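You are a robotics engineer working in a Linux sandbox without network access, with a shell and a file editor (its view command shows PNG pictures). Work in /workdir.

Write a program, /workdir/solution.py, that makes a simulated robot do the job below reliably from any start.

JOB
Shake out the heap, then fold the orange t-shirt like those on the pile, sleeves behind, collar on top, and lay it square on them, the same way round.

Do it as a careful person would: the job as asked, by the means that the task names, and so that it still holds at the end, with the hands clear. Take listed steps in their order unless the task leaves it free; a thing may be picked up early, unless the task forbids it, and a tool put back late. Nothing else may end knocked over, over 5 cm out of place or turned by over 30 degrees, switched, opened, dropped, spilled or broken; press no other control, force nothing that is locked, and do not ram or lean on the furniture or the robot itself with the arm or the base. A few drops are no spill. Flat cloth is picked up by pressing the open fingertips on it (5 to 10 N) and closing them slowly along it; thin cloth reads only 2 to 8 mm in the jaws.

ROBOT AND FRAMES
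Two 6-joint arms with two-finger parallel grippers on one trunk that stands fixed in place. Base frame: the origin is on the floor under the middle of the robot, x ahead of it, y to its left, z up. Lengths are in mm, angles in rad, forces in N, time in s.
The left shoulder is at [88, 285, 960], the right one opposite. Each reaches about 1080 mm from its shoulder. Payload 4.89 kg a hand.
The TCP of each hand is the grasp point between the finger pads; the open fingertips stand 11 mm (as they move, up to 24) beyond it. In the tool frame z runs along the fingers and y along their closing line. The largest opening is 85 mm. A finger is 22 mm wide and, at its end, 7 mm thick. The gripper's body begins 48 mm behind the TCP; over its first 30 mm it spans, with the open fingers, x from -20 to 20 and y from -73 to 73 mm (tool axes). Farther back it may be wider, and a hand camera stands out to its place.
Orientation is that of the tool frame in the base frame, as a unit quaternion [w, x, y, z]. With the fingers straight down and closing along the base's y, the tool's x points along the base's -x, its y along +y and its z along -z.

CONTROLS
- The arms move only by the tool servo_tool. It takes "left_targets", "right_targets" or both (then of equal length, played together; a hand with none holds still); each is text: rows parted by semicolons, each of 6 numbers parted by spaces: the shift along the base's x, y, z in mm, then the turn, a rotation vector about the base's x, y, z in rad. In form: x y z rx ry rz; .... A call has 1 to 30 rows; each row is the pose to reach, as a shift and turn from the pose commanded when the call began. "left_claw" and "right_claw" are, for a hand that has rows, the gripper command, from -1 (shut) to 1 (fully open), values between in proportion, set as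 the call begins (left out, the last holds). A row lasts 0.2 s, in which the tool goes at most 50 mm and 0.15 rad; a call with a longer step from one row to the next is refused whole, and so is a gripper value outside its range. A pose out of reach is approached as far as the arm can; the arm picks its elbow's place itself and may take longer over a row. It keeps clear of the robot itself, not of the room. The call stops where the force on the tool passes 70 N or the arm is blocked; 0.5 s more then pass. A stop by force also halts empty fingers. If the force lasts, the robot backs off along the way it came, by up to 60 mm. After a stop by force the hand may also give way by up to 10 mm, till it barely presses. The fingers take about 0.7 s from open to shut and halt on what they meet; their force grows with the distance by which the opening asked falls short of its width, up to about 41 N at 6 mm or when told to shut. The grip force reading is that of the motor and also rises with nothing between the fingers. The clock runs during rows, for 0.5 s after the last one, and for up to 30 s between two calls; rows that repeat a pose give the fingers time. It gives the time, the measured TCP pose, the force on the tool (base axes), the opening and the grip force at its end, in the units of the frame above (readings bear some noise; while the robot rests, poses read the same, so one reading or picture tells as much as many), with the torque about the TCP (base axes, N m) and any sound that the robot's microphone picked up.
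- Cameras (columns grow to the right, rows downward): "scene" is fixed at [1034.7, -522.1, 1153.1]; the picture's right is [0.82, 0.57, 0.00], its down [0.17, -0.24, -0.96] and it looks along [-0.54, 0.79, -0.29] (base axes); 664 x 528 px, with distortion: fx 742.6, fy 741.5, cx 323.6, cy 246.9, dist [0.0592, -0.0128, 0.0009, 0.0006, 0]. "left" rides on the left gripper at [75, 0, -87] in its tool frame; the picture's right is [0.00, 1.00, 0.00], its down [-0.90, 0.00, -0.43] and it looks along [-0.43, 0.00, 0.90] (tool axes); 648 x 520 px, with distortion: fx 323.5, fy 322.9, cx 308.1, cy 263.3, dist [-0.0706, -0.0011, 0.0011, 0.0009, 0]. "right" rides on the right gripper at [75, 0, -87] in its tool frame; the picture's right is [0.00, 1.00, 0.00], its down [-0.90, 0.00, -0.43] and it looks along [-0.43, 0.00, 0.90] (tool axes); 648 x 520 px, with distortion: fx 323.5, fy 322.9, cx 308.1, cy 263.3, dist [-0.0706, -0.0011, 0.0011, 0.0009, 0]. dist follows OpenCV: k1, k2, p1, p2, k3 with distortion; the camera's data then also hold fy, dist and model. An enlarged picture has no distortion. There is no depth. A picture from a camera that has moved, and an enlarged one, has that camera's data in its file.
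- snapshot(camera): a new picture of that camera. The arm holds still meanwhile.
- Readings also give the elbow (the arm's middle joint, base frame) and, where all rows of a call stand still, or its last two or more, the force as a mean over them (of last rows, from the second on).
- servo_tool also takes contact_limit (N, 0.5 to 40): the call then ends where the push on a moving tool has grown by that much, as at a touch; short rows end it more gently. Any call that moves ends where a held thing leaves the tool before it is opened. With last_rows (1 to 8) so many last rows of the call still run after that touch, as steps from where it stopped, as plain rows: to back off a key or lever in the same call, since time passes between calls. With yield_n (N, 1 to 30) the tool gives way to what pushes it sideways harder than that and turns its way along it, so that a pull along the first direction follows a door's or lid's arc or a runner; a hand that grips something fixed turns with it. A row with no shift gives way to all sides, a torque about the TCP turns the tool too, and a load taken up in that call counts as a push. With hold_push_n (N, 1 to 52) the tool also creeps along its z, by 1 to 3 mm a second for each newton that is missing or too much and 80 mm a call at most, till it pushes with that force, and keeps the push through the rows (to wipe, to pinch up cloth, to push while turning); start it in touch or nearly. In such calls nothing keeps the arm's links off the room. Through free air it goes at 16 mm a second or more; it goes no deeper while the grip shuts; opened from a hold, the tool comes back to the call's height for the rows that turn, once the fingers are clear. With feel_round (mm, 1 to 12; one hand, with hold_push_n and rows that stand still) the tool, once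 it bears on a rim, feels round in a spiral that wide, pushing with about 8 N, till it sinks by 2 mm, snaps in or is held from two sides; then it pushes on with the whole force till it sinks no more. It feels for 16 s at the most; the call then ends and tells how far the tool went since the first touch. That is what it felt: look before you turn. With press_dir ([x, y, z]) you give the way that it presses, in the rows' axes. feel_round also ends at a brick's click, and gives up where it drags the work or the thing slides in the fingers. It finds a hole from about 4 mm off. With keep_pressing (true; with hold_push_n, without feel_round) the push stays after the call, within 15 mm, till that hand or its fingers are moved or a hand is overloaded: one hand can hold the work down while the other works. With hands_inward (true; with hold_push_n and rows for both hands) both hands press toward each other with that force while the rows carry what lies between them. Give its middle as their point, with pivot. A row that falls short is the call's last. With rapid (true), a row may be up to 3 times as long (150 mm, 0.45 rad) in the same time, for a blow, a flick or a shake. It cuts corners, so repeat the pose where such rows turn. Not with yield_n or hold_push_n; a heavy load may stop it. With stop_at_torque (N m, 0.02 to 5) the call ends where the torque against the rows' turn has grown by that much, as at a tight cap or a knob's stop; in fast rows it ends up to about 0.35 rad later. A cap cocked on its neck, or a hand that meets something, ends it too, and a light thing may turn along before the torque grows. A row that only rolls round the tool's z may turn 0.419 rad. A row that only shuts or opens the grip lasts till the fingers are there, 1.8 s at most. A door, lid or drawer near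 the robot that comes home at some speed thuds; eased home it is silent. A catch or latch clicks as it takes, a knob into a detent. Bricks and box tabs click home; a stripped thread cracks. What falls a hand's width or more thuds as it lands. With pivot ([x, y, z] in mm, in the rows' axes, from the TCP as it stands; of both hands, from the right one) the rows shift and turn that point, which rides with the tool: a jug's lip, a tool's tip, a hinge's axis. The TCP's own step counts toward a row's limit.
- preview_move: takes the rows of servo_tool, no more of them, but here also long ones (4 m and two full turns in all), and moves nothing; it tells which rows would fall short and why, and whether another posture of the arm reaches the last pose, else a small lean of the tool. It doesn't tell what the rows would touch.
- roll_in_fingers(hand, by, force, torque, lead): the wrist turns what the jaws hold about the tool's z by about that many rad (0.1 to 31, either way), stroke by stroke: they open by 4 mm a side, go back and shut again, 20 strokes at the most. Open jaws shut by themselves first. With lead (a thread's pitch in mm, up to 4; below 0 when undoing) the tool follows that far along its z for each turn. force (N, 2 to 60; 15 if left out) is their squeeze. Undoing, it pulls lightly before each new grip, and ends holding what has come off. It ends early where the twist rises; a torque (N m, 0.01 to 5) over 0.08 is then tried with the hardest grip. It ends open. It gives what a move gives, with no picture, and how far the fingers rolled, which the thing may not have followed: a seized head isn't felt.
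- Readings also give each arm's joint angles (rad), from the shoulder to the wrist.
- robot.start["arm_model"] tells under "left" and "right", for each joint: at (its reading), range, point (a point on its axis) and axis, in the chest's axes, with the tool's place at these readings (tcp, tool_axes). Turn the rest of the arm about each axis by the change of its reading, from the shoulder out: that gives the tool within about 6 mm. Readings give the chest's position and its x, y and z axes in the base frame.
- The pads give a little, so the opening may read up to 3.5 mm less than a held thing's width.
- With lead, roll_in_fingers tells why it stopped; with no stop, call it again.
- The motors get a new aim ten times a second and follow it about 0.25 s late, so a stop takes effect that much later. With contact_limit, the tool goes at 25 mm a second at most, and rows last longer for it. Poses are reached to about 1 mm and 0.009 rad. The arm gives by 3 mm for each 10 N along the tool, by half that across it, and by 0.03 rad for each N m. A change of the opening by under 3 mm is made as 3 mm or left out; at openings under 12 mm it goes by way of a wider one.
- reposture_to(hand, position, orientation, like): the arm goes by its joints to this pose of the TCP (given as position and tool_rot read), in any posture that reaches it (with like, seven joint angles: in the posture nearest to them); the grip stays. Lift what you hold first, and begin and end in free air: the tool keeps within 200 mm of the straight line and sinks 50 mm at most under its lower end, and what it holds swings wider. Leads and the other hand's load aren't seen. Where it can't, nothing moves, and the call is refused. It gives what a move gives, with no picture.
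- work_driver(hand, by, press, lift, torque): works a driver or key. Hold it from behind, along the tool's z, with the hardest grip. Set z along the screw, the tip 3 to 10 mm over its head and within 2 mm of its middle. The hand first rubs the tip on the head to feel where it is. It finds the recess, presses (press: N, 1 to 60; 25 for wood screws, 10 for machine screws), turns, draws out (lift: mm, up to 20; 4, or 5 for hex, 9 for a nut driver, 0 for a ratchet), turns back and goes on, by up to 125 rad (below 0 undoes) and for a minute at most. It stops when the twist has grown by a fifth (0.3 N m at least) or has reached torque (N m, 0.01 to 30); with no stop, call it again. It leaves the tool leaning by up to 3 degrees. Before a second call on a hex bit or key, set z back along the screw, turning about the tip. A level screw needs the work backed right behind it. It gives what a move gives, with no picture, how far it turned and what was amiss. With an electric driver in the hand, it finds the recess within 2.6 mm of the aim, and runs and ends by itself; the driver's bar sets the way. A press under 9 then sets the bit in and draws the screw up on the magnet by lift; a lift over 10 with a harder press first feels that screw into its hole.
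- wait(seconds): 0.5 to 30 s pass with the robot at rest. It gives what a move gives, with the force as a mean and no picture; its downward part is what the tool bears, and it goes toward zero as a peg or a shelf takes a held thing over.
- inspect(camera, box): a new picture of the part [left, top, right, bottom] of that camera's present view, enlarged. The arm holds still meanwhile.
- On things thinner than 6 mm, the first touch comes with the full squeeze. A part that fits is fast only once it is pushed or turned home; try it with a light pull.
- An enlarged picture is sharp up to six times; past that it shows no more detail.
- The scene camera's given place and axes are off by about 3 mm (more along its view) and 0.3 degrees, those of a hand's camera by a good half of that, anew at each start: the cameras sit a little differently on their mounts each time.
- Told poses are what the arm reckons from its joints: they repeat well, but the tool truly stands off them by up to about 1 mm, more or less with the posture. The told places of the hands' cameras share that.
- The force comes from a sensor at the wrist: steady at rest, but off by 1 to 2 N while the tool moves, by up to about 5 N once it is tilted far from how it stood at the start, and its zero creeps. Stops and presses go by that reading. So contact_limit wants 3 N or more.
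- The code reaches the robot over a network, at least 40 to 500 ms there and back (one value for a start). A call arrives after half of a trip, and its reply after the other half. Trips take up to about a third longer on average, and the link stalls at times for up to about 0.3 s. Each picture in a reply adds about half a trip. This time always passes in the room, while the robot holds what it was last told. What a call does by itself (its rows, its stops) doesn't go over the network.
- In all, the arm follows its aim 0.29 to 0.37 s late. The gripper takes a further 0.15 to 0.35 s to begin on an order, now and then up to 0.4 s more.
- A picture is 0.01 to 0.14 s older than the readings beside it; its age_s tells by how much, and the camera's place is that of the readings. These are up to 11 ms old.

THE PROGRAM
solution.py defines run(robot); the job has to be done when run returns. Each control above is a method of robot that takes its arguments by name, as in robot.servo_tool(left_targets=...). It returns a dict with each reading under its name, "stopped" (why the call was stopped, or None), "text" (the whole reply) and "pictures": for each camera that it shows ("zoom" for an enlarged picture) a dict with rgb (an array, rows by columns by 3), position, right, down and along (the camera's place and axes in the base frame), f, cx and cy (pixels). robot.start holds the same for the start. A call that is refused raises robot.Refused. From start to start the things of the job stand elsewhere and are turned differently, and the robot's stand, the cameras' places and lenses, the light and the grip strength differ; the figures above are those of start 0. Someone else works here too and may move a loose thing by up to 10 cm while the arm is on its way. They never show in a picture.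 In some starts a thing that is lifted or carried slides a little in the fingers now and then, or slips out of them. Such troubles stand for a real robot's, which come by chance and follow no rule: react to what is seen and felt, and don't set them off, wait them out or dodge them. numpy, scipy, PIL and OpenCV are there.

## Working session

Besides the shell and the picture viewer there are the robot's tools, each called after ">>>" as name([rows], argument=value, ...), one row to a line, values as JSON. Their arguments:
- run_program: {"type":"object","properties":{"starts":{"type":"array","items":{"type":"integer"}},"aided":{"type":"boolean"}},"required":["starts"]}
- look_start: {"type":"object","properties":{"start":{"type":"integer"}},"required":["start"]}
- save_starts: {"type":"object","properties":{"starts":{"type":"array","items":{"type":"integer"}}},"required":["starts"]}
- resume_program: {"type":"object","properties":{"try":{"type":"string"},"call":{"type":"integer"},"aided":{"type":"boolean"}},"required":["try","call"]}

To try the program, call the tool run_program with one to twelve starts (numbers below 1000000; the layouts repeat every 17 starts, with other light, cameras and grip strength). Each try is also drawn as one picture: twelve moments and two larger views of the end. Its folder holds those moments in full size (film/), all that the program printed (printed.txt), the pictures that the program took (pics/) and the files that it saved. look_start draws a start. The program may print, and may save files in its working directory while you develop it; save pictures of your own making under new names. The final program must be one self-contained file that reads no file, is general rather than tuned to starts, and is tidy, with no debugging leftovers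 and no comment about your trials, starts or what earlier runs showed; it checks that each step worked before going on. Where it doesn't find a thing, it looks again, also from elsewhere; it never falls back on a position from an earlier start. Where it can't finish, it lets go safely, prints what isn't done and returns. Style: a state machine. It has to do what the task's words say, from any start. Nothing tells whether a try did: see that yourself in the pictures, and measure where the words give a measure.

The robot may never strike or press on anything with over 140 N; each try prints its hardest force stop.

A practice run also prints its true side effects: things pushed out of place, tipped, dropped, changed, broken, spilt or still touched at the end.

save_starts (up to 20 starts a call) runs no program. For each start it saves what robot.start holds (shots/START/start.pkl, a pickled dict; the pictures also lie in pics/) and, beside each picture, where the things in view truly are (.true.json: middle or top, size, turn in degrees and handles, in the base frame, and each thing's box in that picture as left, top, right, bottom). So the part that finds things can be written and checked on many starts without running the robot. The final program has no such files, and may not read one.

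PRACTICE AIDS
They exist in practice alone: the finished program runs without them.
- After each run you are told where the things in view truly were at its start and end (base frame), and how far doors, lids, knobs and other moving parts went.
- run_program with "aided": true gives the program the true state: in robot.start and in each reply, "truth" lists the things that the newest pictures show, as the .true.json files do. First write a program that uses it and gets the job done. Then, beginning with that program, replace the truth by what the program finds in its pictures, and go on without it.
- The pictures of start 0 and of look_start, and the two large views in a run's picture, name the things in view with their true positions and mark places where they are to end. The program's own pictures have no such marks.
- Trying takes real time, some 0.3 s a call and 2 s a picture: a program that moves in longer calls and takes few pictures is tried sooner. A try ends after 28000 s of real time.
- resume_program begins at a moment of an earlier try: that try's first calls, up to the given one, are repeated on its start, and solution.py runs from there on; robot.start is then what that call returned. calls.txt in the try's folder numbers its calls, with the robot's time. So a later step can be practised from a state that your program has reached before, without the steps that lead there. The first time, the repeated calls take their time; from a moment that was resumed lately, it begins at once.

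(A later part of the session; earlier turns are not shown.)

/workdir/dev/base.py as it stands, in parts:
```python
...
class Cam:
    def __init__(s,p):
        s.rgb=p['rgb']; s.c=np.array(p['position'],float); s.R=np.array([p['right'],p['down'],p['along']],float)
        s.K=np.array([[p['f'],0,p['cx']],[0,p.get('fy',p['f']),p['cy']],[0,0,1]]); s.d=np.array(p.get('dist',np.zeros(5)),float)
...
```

View /workdir/tmp/a.png

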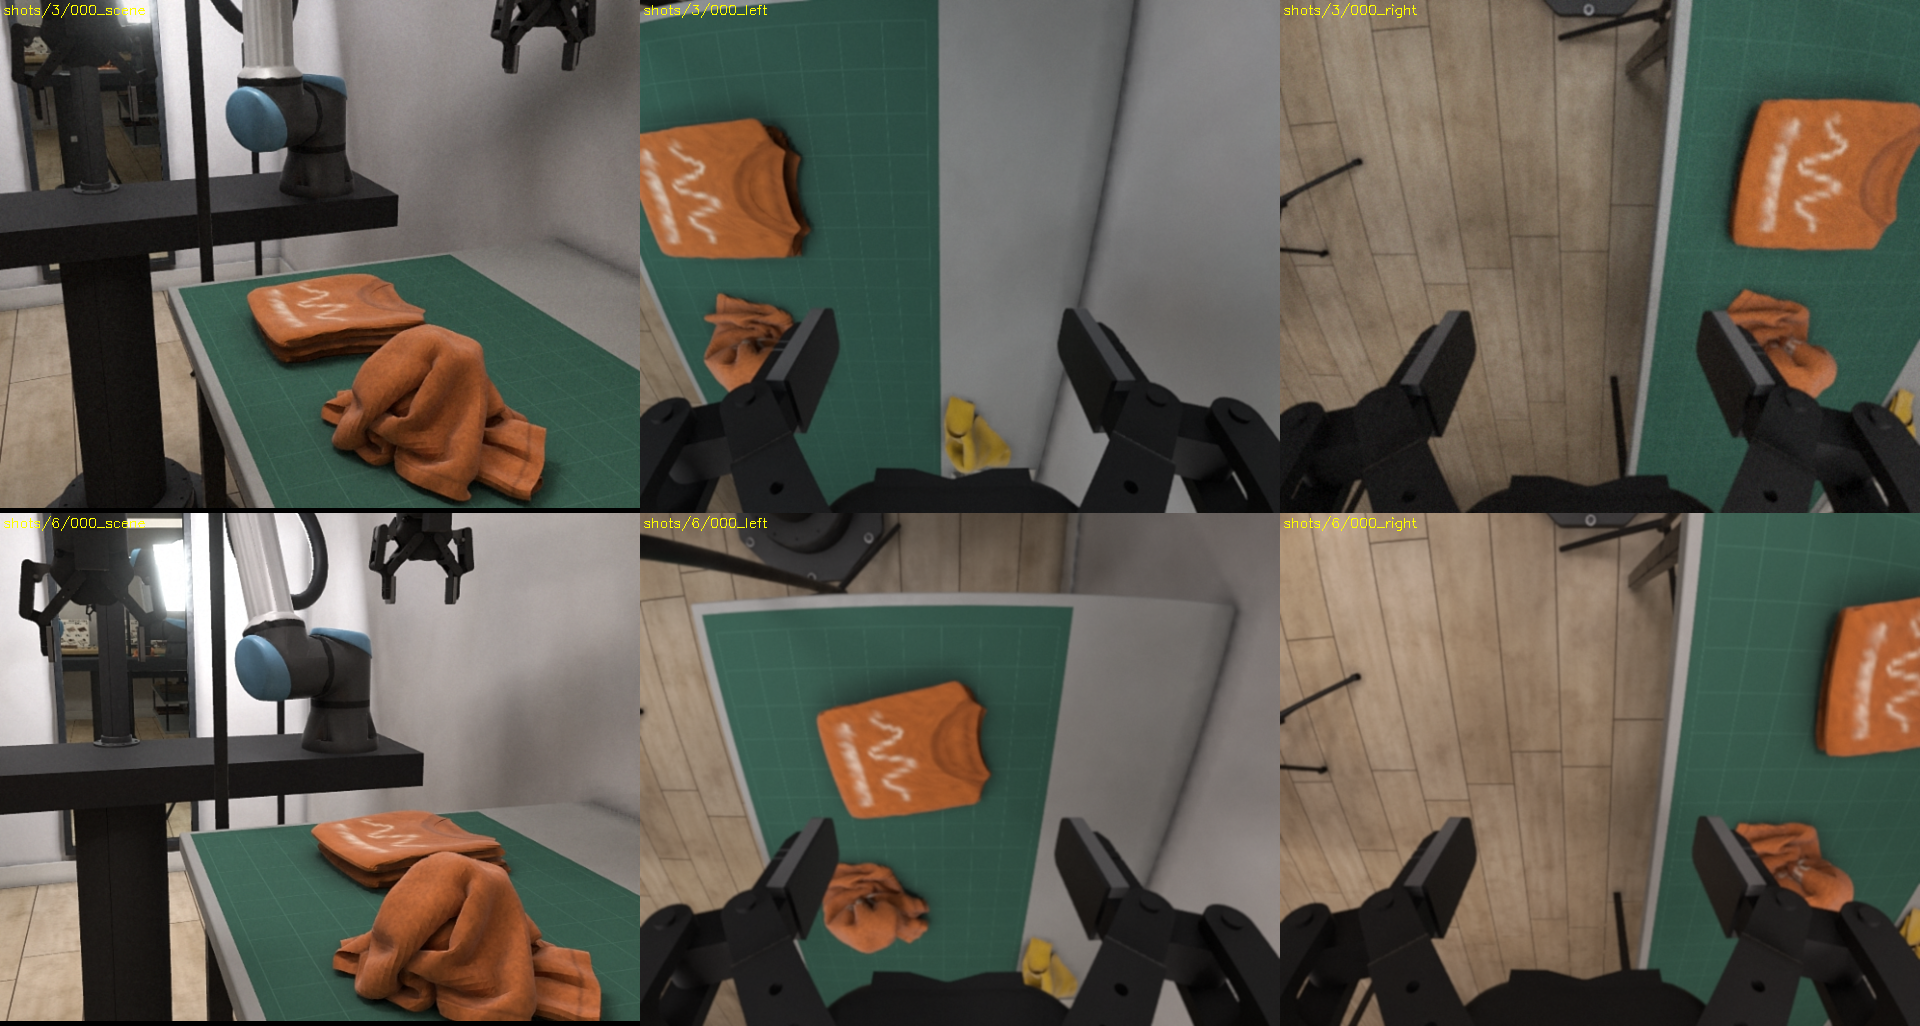

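```bash
mkdir -p /workdir/src && cd /workdir/src && cat > a_geometry.py <<'E'
"""Shake out a heaped t-shirt, fold it like those on the pile and lay it on them.

The shirt is shaken and drawn out by two opposite corners, then laid face down by its
sleeves. Both sides are folded onto its back and the hem over them. The pile is slid within
reach of both hands, the folded shirt is turned over onto it, and the stack is slid back.
Class Job holds the states; each one looks first, acts, and names the state that follows.

Lengths are in mm and angles in rad, in the robot's base frame.
"""
import math
from collections import Counter

import cv2
import numpy as np
from scipy.ndimage import gaussian_filter1d
from scipy.spatial import cKDTree
from scipy.spatial.transform import Rotation

HANDS = ("left", "right")
OTHER = {"left": "right", "right": "left"}
SIDE = {"left": 1, "right": -1}


class Trouble(Exception):
    """A step did not work; the job goes on from what is seen and felt next."""


class Missed(Trouble):
    """A step failed before it changed anything, so it can simply be done again."""


class GiveUp(Exception):
    """The job cannot be finished."""


# ---------------------------------------------------------------- plane geometry

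def norm(v):
    return float(np.linalg.norm(v))


def unit(v):
    return np.asarray(v, float) / max(norm(v), 1e-9)


def wrap(a):
    return (a + np.pi) % (2 * np.pi) - np.pi


def heading(a):
    return np.array([math.cos(a), math.sin(a)])


def angle_of(v):
    return math.atan2(v[1], v[0])


def perp(v):
    return np.array([-v[1], v[0]])


def turning(a):
    return np.column_stack([heading(a), perp(heading(a))])


def distances(points, point):
    return np.linalg.norm(points - point, axis=1)


def resample(polygon, step=5.0, smooth=1.2):
    """Evenly spaced points round a polygon, and their outward normals."""
    p = np.array(polygon, float)
    if cv2.contourArea(p.astype(np.float32), oriented=True) < 0:
        p = p[::-1]
    p = np.vstack([p, p[:1]])
    run = np.r_[0, np.cumsum(np.linalg.norm(np.diff(p, axis=0), axis=1))]
    at = np.linspace(0, run[-1], int(run[-1] / step), endpoint=False)
    points = np.c_[np.interp(at, run, p[:, 0]), np.interp(at, run, p[:, 1])]
    along = gaussian_filter1d(points, smooth, axis=0, order=1, mode="wrap")
    along /= np.maximum(np.linalg.norm(along, axis=1, keepdims=True), 1e-9)
    return points, np.c_[along[:, 1], -along[:, 0]]


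def centroid(polygon):
    m = cv2.moments(polygon.astype(np.float32))
    return np.array([m["m10"], m["m01"]]) / m["m00"]


def depth_in(polygon, point):
    """How far a point lies inside a polygon; negative outside."""
    return cv2.pointPolygonTest(polygon.astype(np.float32), (float(point[0]), float(point[1])), True)


class Frame:
    """Axes on the table: the first points ahead, the second to the left of it."""

    def __init__(self, origin, angle):
        self.origin = np.array(origin, float)
        self.angle = float(wrap(angle))
        self.ahead = heading(angle)
        self.left = perp(self.ahead)

    def xy(self, own):
        return np.asarray(own, float) @ turning(self.angle).T + self.origin

    def own(self, xy):
        return (np.asarray(xy, float) - self.origin) @ turning(self.angle)


E
cat > b_vision.py <<'E'
# ---------------------------------------------------------------- pictures

CELL = 2.0
GRID_CORNER = np.array([200.0, -750.0])
GRID_SIZE = (540, 850)


def to_cells(xy):
    return ((np.asarray(xy, float) - GRID_CORNER) / CELL)[..., ::-1]


def to_xy(cells):
    return np.asarray(cells, float)[..., ::-1] * CELL + GRID_CORNER


def disk(radius):
    n = 2 * round(radius / CELL) + 1
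    return cv2.getStructuringElement(cv2.MORPH_ELLIPSE, (n, n))


def filled(polygon, grow=0):
    """Mask of a polygon on the grid, grown or (below 0) shrunk."""
    mask = np.zeros(GRID_SIZE, np.uint8)
    cv2.fillPoly(mask, [np.round(to_cells(polygon) * 8).astype(np.int32)], 1, shift=3)
    return (cv2.dilate if grow > 0 else cv2.erode)(mask, disk(abs(grow))) > 0


def outlines(mask, least=4000):
    """Outlines of the patches of a mask, the largest first."""
    found, _ = cv2.findContours(mask.astype(np.uint8), cv2.RETR_EXTERNAL, cv2.CHAIN_APPROX_NONE)
    found = sorted(found, key=cv2.contourArea, reverse=True)
    return [to_xy(c[:, 0]) for c in found if cv2.contourArea(c) * CELL ** 2 > least]


def project(picture, points):
    """Pixel columns and rows of points in the base frame."""
    axes = np.array([picture["right"], picture["down"], picture["along"]], float)
    q = (points - np.array(picture["position"], float)) @ axes.T
    x, y = (q[..., i] / np.maximum(q[..., 2], 1e-3) for i in (0, 1))
    k1, k2, p1, p2, k3 = picture.get("dist", np.zeros(5))
    r2 = np.minimum(x * x + y * y, 3.0)
    k = 1 + r2 * (k1 + r2 * (k2 + r2 * k3))
    u = x * k + 2 * p1 * x * y + p2 * (r2 + 2 * x * x)
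    v = y * k + p1 * (r2 + 2 * y * y) + 2 * p2 * x * y
    return u * picture["f"] + picture["cx"], v * picture.get("fy", picture["f"]) + picture["cy"]


class Plan:
    """A picture redrawn on the level plane at a height, with masks of what it shows."""

    def __init__(self, picture, height):
        x, y = (GRID_CORNER[i] + CELL * np.arange(GRID_SIZE[i]) for i in (0, 1))
        grid = np.stack(np.meshgrid(x, y, [height], indexing="ij"), -1)[:, :, 0]
        u, v = (a.astype(np.float32) for a in project(picture, grid))
        rows, columns = picture["rgb"].shape[:2]
        self.seen = (u > 0) & (u < columns - 1) & (v > 0) & (v < rows - 1)
        self.rgb = cv2.remap(picture["rgb"], u, v, cv2.INTER_LINEAR)
        r, g, b = cv2.split(cv2.GaussianBlur(self.rgb, (3, 3), 0).astype(np.float32) + 4)
        green = (g > 1.25 * r) & (g > 0.95 * b) & (g > 25)
        self.mat = cv2.morphologyEx(green.astype(np.uint8), cv2.MORPH_OPEN, disk(6)) > 0
        orange = (r > 1.6 * g) & (g > 1.12 * b) & (r > 45)
        orange = cv2.morphologyEx(orange.astype(np.uint8), cv2.MORPH_OPEN, disk(2))
        orange |= cv2.dilate(orange, disk(4)) & (r > 1.3 * g)
        self.cloth = cv2.morphologyEx(orange, cv2.MORPH_CLOSE, disk(4)) > 0

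    def outline_at(self, point, without=None):
        """The outline of the cloth at or nearest to a point, or None."""
        cloth = self.cloth if without is None else self.cloth & ~without
        return max(outlines(cloth), key=lambda o: depth_in(o, point), default=None)

    def printed(self, polygon):
        """The places within a polygon that show the pale print."""
        inside = filled(polygon, -8) & self.seen
        if not inside.any():
            return np.zeros((0, 2))
        _, saturation, value = cv2.split(cv2.cvtColor(self.rgb, cv2.COLOR_RGB2HSV))
        pale = (saturation < 0.6 * np.median(saturation[inside])) & (value >= np.median(value[inside]))
        return to_xy(np.argwhere(inside & pale)[:, ::-1])

    def shows_print(self, polygon):
        return len(self.printed(polygon)) * CELL ** 2 > 700


# ---------------------------------------------------------------- the shirt's shape

# Half the cut of the shirt, from the neck to the hem. Ahead is toward the collar.
CUT = np.array([(-15, 0), (-14, 25), (-8, 40), (0, 48), (-12, 58), (-47, 128),
                (-110, 240), (-196, 195), (-187, 156), (-437, 157)], float)
SHOULDER_LINE, SLEEVE_TIP, CUFF_END, HEM_CORNER = CUT[4:7], CUT[6], CUT[7], CUT[9]
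SHIRT_LENGTH = -HEM_CORNER[0]


def on_shoulder_line(across):
    return np.array([np.interp(abs(across), SHOULDER_LINE[:, 1], SHOULDER_LINE[:, 0]), across])


class Pattern:
    """The shirt's outline, flat or folded. folds: side (1, -1) -> half width on that side."""

    def __init__(self, folds=(), length=SHIRT_LENGTH):
        def half(side):
            if side not in folds:
                return CUT * [1, side]
            return np.vstack([CUT[:5], on_shoulder_line(folds[side]), (-length, folds[side])]) * [1, side]
        self.polygon = np.vstack([half(1), half(-1)[:0:-1]])
        self.points, self.normals = resample(self.polygon)


class Fit(Frame):
    """A pattern drawn onto a seen outline from a first guess, and how well the two agree."""

    def __init__(self, pattern, outline, guess):
        super().__init__(guess.origin, guess.angle)
        self.pattern, self.outline = pattern, outline
        points, normals = resample(outline)
        tree = cKDTree(np.c_[pattern.points, 25 * pattern.normals])
        for gate in (25, 18, 12, 10, 8, 8):
            p, n = self.own(points), normals @ turning(self.angle)
            nearest = tree.query(np.c_[p, 25 * n])[1]
            q, m = pattern.points[nearest], pattern.normals[nearest]
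            good = (distances(p, q) < gate) & (np.sum(n * m, axis=1) > 0.8)
            if good.sum() < 8:
                break
            p, q, m = p[good], q[good], m[good]
            middle = q.mean(axis=0)
            arm = (q - middle) / 100
            rows = np.c_[m, arm[:, 0] * m[:, 1] - arm[:, 1] * m[:, 0]]
            step = np.linalg.solve(rows.T @ rows + 0.5 * np.eye(3), rows.T @ np.sum((p - q) * m, axis=1))
            angle = self.angle + step[2] / 100
            super().__init__(self.xy(middle + step[:2]) - turning(angle) @ middle, angle)
        self.polygon = self.xy(pattern.polygon)
        drawn = np.c_[self.xy(pattern.points), 15 * pattern.normals @ turning(self.angle).T]
        self.gaps = cKDTree(np.c_[points, 15 * normals]).query(drawn)[0]
        seen, shape = filled(outline), filled(self.polygon)
        self.match = float(np.mean(np.exp(-(self.gaps / 12) ** 2)))
        self.cover = np.sum(seen & shape) / max(shape.sum(), 1)
        self.outside = np.sum(seen & ~filled(self.polygon, 8)) * CELL ** 2

    def agrees_at(self, own, radius=45):
        """The share of the pattern's edge near a point that the outline follows."""
        return float(np.mean(self.gaps[distances(self.pattern.points, own) < radius] < 14))

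    def edge_near(self, own, inset):
        """The point just inside the outline nearest to a point of the pattern, and the normal there."""
        points, normals = resample(self.outline, 4.0, 3.5)
        i = np.argmin(distances(points, self.xy(own)))
        return points[i] - inset * normals[i], normals[i]


def find_pattern(pattern, outline, outside_cost=1 / 60000):
    """The best fit of a pattern to an outline that may show only a part of it."""
    points, normals = (a[::2] for a in resample(outline))
    seen, own = (np.arctan2(n[:, 1], n[:, 0]) for n in (normals, pattern.normals))
    middle, own_middle = points.mean(axis=0), pattern.points.mean(axis=0)
    guesses = []
    for angle in np.arange(0, 2 * np.pi, np.pi / 30):
        i, j = np.nonzero(np.abs(wrap(seen[:, None] - own[None] - angle)) < 0.25)
        shifts = points[i] - (pattern.points[j] - own_middle) @ turning(angle).T - middle
        votes = np.histogram2d(*shifts.T, bins=60, range=[[-240, 240]] * 2)[0]
        votes = cv2.GaussianBlur(votes, (0, 0), 0.9)
        shift = np.array(np.unravel_index(votes.argmax(), votes.shape)) * 8 - 236
        guesses.append((votes.max(), Frame(middle + shift - turning(angle) @ own_middle, angle)))
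    guesses.sort(key=lambda guess: -guess[0])
    fits = [Fit(pattern, outline, guess) for _, guess in guesses[:20]]
    return max(fits, key=lambda fit: fit.match - outside_cost * fit.outside)


class Box(Frame):
    """The rectangle of a folded shirt, from its outline. Ahead is toward the collar."""

    def __init__(self, outline, angle):
        points, normals = resample(outline, 3.0, 3.0)
        for gate in (0.45, 0.25, 0.2):
            off = wrap(4 * (np.arctan2(normals[:, 1], normals[:, 0]) - angle)) / 4
            angle += np.mean(off[np.abs(off) < gate])
        p, n = points @ turning(angle), normals @ turning(angle)
        low = np.array([np.median(p[n[:, 0] < -0.85, 0]), np.median(p[n[:, 1] < -0.85, 1])])
        high = np.array([p[:, 0].max(), np.median(p[n[:, 1] > 0.85, 1])])
        super().__init__(turning(angle) @ (low + high) / 2, angle)
        self.size = high - low
        self.length, self.width = self.size
        self.polygon = self.xy(np.array([(1, 1), (1, -1), (-1, -1), (-1, 1)]) * self.size / 2)
        self.sticks_out = float(np.max(np.abs(self.own(points)) - self.size / 2))


E
cat > c_arms.py <<'E'
# ---------------------------------------------------------------- the arms

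# A pose is [x, y, z, yaw, lean_x, lean_y]. With yaw and lean zero the fingers point down and
# close along y; lean is the way the fingertips swing out, its length the angle from the plumb.
ARM_BASE = {"left": np.array([60.0, 420.0, 960.0]), "right": np.array([60.0, -420.0, 960.0])}
FINGERS_DOWN = Rotation.from_quat([0, 1, 0, 0])
CAMERA_IN_TOOL = np.array([75.0, 0.0, -87.0])
OPEN, SHUT = 85.0, 0.0


def pose(xy, z, yaw=0.0, lean=(0.0, 0.0)):
    return np.array([xy[0], xy[1], z, yaw, lean[0], lean[1]], float)


def shifted(q, xy=(0.0, 0.0), dz=0.0):
    return q + pose(xy, dz)


def rotation(q):
    return Rotation.from_rotvec([q[5], -q[4], 0]) * Rotation.from_rotvec([0, 0, q[3]]) * FINGERS_DOWN


def finger_length(opening):
    """How far the fingertips stand beyond the TCP."""
    return math.sqrt(57 ** 2 - (opening / 2 - 6) ** 2) - 33


def behind(tips, opening=SHUT, gap=0.0):
    """The TCP pose that puts the fingertips at a pose, or a gap short of it."""
    return tips - np.r_[rotation(tips).apply([0, 0, finger_length(opening) + gap]), 0, 0, 0]


def outward(hand, xy):
    return unit(np.asarray(xy[:2]) - ARM_BASE[hand][:2])


def spare_reach(hand, q):
    """How much farther the upper arm and forearm could stretch at a TCP pose."""
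    tool = rotation(q).apply([0, 0, 1])
    wrist = q[:3] - 242 * tool - ARM_BASE[hand]
    if norm(wrist[:2]) < 200:
        return -1.0
    plane = heading(angle_of(wrist) + SIDE[hand] * math.asin(134 / norm(wrist[:2])))
    joint = wrist - 100 * unit(np.cross(tool, [*perp(plane), 0]))
    return 817 - math.hypot(joint[:2] @ plane, joint[2])


def within_reach(hand, q):
    """A TCP pose, leaned outward as far as the reach needs."""
    for lean in np.arange(0, 1.6, 0.02):
        leaned = q + pose((0, 0), 0, 0, lean * outward(hand, q))
        if spare_reach(hand, leaned) > 4:
            return leaned
    raise Trouble(f"a place is out of the {hand} hand's reach")


def pinch_pose(hand, xy, z, closing, near_yaw=None):
    """A fingertip pose that closes about along a line and leans only square to it, or None."""
    bearing = angle_of(outward(hand, xy))
    near_yaw = bearing if near_yaw is None else near_yaw
    wanted = near_yaw + wrap(2 * (angle_of(closing) - np.pi / 2 - near_yaw)) / 2
    for give in np.linspace(0, 1, 6):
        yaw = wanted + give * wrap(2 * (bearing - wanted)) / 2
        way = heading(yaw) * np.sign(math.cos(yaw - bearing))
        for lean in np.arange(0, 0.25 + 0.4 * give, 0.02):
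            tips = pose(xy, z, yaw, lean * way)
            if spare_reach(hand, behind(tips, 30)) > 8:
                return tips
    return None


def together(*stages):
    """Turn a series of {hand: pose} into {hand: series of poses}."""
    return {hand: [stage[hand] for stage in stages] for hand in stages[0]}


class Arms:
    """Moves both hands through poses and keeps track of which of them hold cloth."""

    def __init__(self, robot):
        self.robot = robot
        self.reading = robot.start
        self.holding = []

    def position(self, hand):
        return np.array(self.reading[hand + "_position"], float)

    def orientation(self, hand):
        return Rotation.from_quat(np.roll(self.reading[hand + "_tool_rot"], -1))

    def at(self, hand):
        """The hand's pose; the joints tell which whole turn of the yaw it is in."""
        turned = self.orientation(hand)
        tool = turned.apply([0, 0, 1])
        lean = unit(tool[:2]) * math.acos(np.clip(-tool[2], -1, 1))
        yaw = angle_of((Rotation.from_rotvec([-lean[1], lean[0], 0]) * turned).apply([-1, 0, 0]))
        joints = self.reading[hand + "_joint angles"]
        rough = SIDE[hand] * (joints[6] - joints[0])
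        return np.r_[self.position(hand), rough + wrap(yaw - rough), lean]

    def play(self, paths, opening=None, **options):
        """Send rows of poses. Returns whether a touch that was asked for ended them."""
        for first in range(0, max(map(len, paths.values())), 30):
            call = dict(options)
            for hand, path in paths.items():
                start, back = self.position(hand), self.orientation(hand).inv()
                rows = [np.r_[q[:3] - start, (rotation(q) * back).as_rotvec()] for q in path[first:first + 30]]
                call[hand + "_targets"] = ";".join(" ".join(f"{v:.4f}" for v in row) for row in rows)
                if opening is not None and hand not in self.holding:
                    call[hand + "_claw"] = 2 * opening / OPEN - 1
            try:
                self.reading = self.robot.servo_tool(**call)
            except self.robot.Refused as refusal:
                raise Trouble(f"a move was refused: {refusal}") from refusal
            self.check_hold()
            stopped = self.reading["stopped"]
            if stopped and "contact_limit" in options and "blocked" not in stopped:
                return True
            if stopped:
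                raise Trouble(stopped)
            if "hold_push_n" not in options:
                for hand, path in paths.items():
                    if norm(self.position(hand) - path[first:first + 30][-1][:3]) > 15:
                        raise Trouble(f"the {hand} hand fell short of its pose")
        return False

    def go(self, goals, step=45.0, rest=0, **options):
        """Move in straight lines through {hand: pose or list of poses}, the hands in step."""
        stops = {hand: [self.at(hand)] + [within_reach(hand, q) for q in np.atleast_2d(goal)]
                 for hand, goal in goals.items()}
        paths = {hand: [] for hand in goals}
        for k in range(1, max(map(len, stops.values()))):
            legs = {hand: (q[min(k - 1, len(q) - 1)], q[min(k, len(q) - 1)]) for hand, q in stops.items()}
            count = max(max(norm((b - a)[:3]) / step, math.hypot(abs(b[3] - a[3]), norm((b - a)[4:])) / 0.12)
                        for a, b in legs.values())
            for hand, (a, b) in legs.items():
                paths[hand] += list(np.linspace(a, b, max(math.ceil(count), 1) + 1)[1:])
        return self.play({hand: path + path[-1:] * rest for hand, path in paths.items()}, **options)

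    def stay(self, hands, rows, **options):
        self.play({hand: [self.at(hand)] * rows for hand in hands}, **options)

    def gripping(self, hand):
        return 0.6 < self.reading[hand + "_grip_width"] < 25

    def check_hold(self):
        held, self.holding = self.holding, [hand for hand in self.holding if self.gripping(hand)]
        if held != self.holding:
            raise Trouble("the shirt slipped out of the fingers")

    def pinch(self, tips, opening, above=70):
        """Press the open fingertips on the cloth at {hand: pose} and close them along it."""
        self.go({hand: [shifted(behind(q, opening), dz=above), behind(q, opening, 8)] for hand, q in tips.items()},
                opening=opening)
        self.stay(tips, 3, hold_push_n=7)
        self.stay(tips, 1, hold_push_n=7, opening=SHUT)
        if not all(self.gripping(hand) for hand in tips):
            self.let_go(tips)
            raise Missed("the fingers closed on nothing")
        self.holding += list(tips)

    def let_go(self, hands, opening=40, sweep=(0.0, 0.0), rise=0.0):
        """Open the fingers, draw them off the cloth along sweep and rise, and lift them."""
        self.holding = [hand for hand in self.holding if hand not in hands]
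        here = {hand: self.at(hand) for hand in hands}
        self.go({hand: [q] * 3 + [shifted(q, sweep, rise), shifted(q, sweep, 70)] for hand, q in here.items()},
                step=30, opening=opening)

    def shake(self, drop):
        here = {hand: self.at(hand) for hand in self.holding}
        self.play({hand: ([shifted(q, dz=-drop)] * 2 + [q] * 2) * 2 for hand, q in here.items()}, rapid=True)

    def touch(self, hand, tips, margin):
        """Lower the open fingers onto a surface within a margin of a pose. Returns its height."""
        start = shifted(behind(tips, OPEN), dz=margin)
        self.go({hand: [shifted(start, dz=50), start]}, opening=OPEN)
        if not self.go({hand: shifted(start, dz=-2 * margin)}, contact_limit=3):
            self.lift(hand)
            raise Missed("the fingers found nothing to touch")
        return self.position(hand)[2] - start[2] + margin + tips[2]

    def slide(self, hand, push, shift, turn=0.0):
        """Press on what the fingers touch and take it along."""
        pressing = {"hold_push_n": push, "press_dir": [0, 0, -1]}
        self.stay([hand], 3, **pressing)
        self.go({hand: self.at(hand) + pose(shift, 0, turn)}, step=20, **pressing)
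        self.lift(hand)

    def lift(self, hand):
        self.go({hand: shifted(self.at(hand), dz=70)})

    def picture(self, hand, box=None):
        if box is None:
            return self.robot.snapshot(camera=hand)["pictures"][hand]
        return self.robot.inspect(camera=hand, box=box)["pictures"]["zoom"]


E
```

```text
(no output)
```

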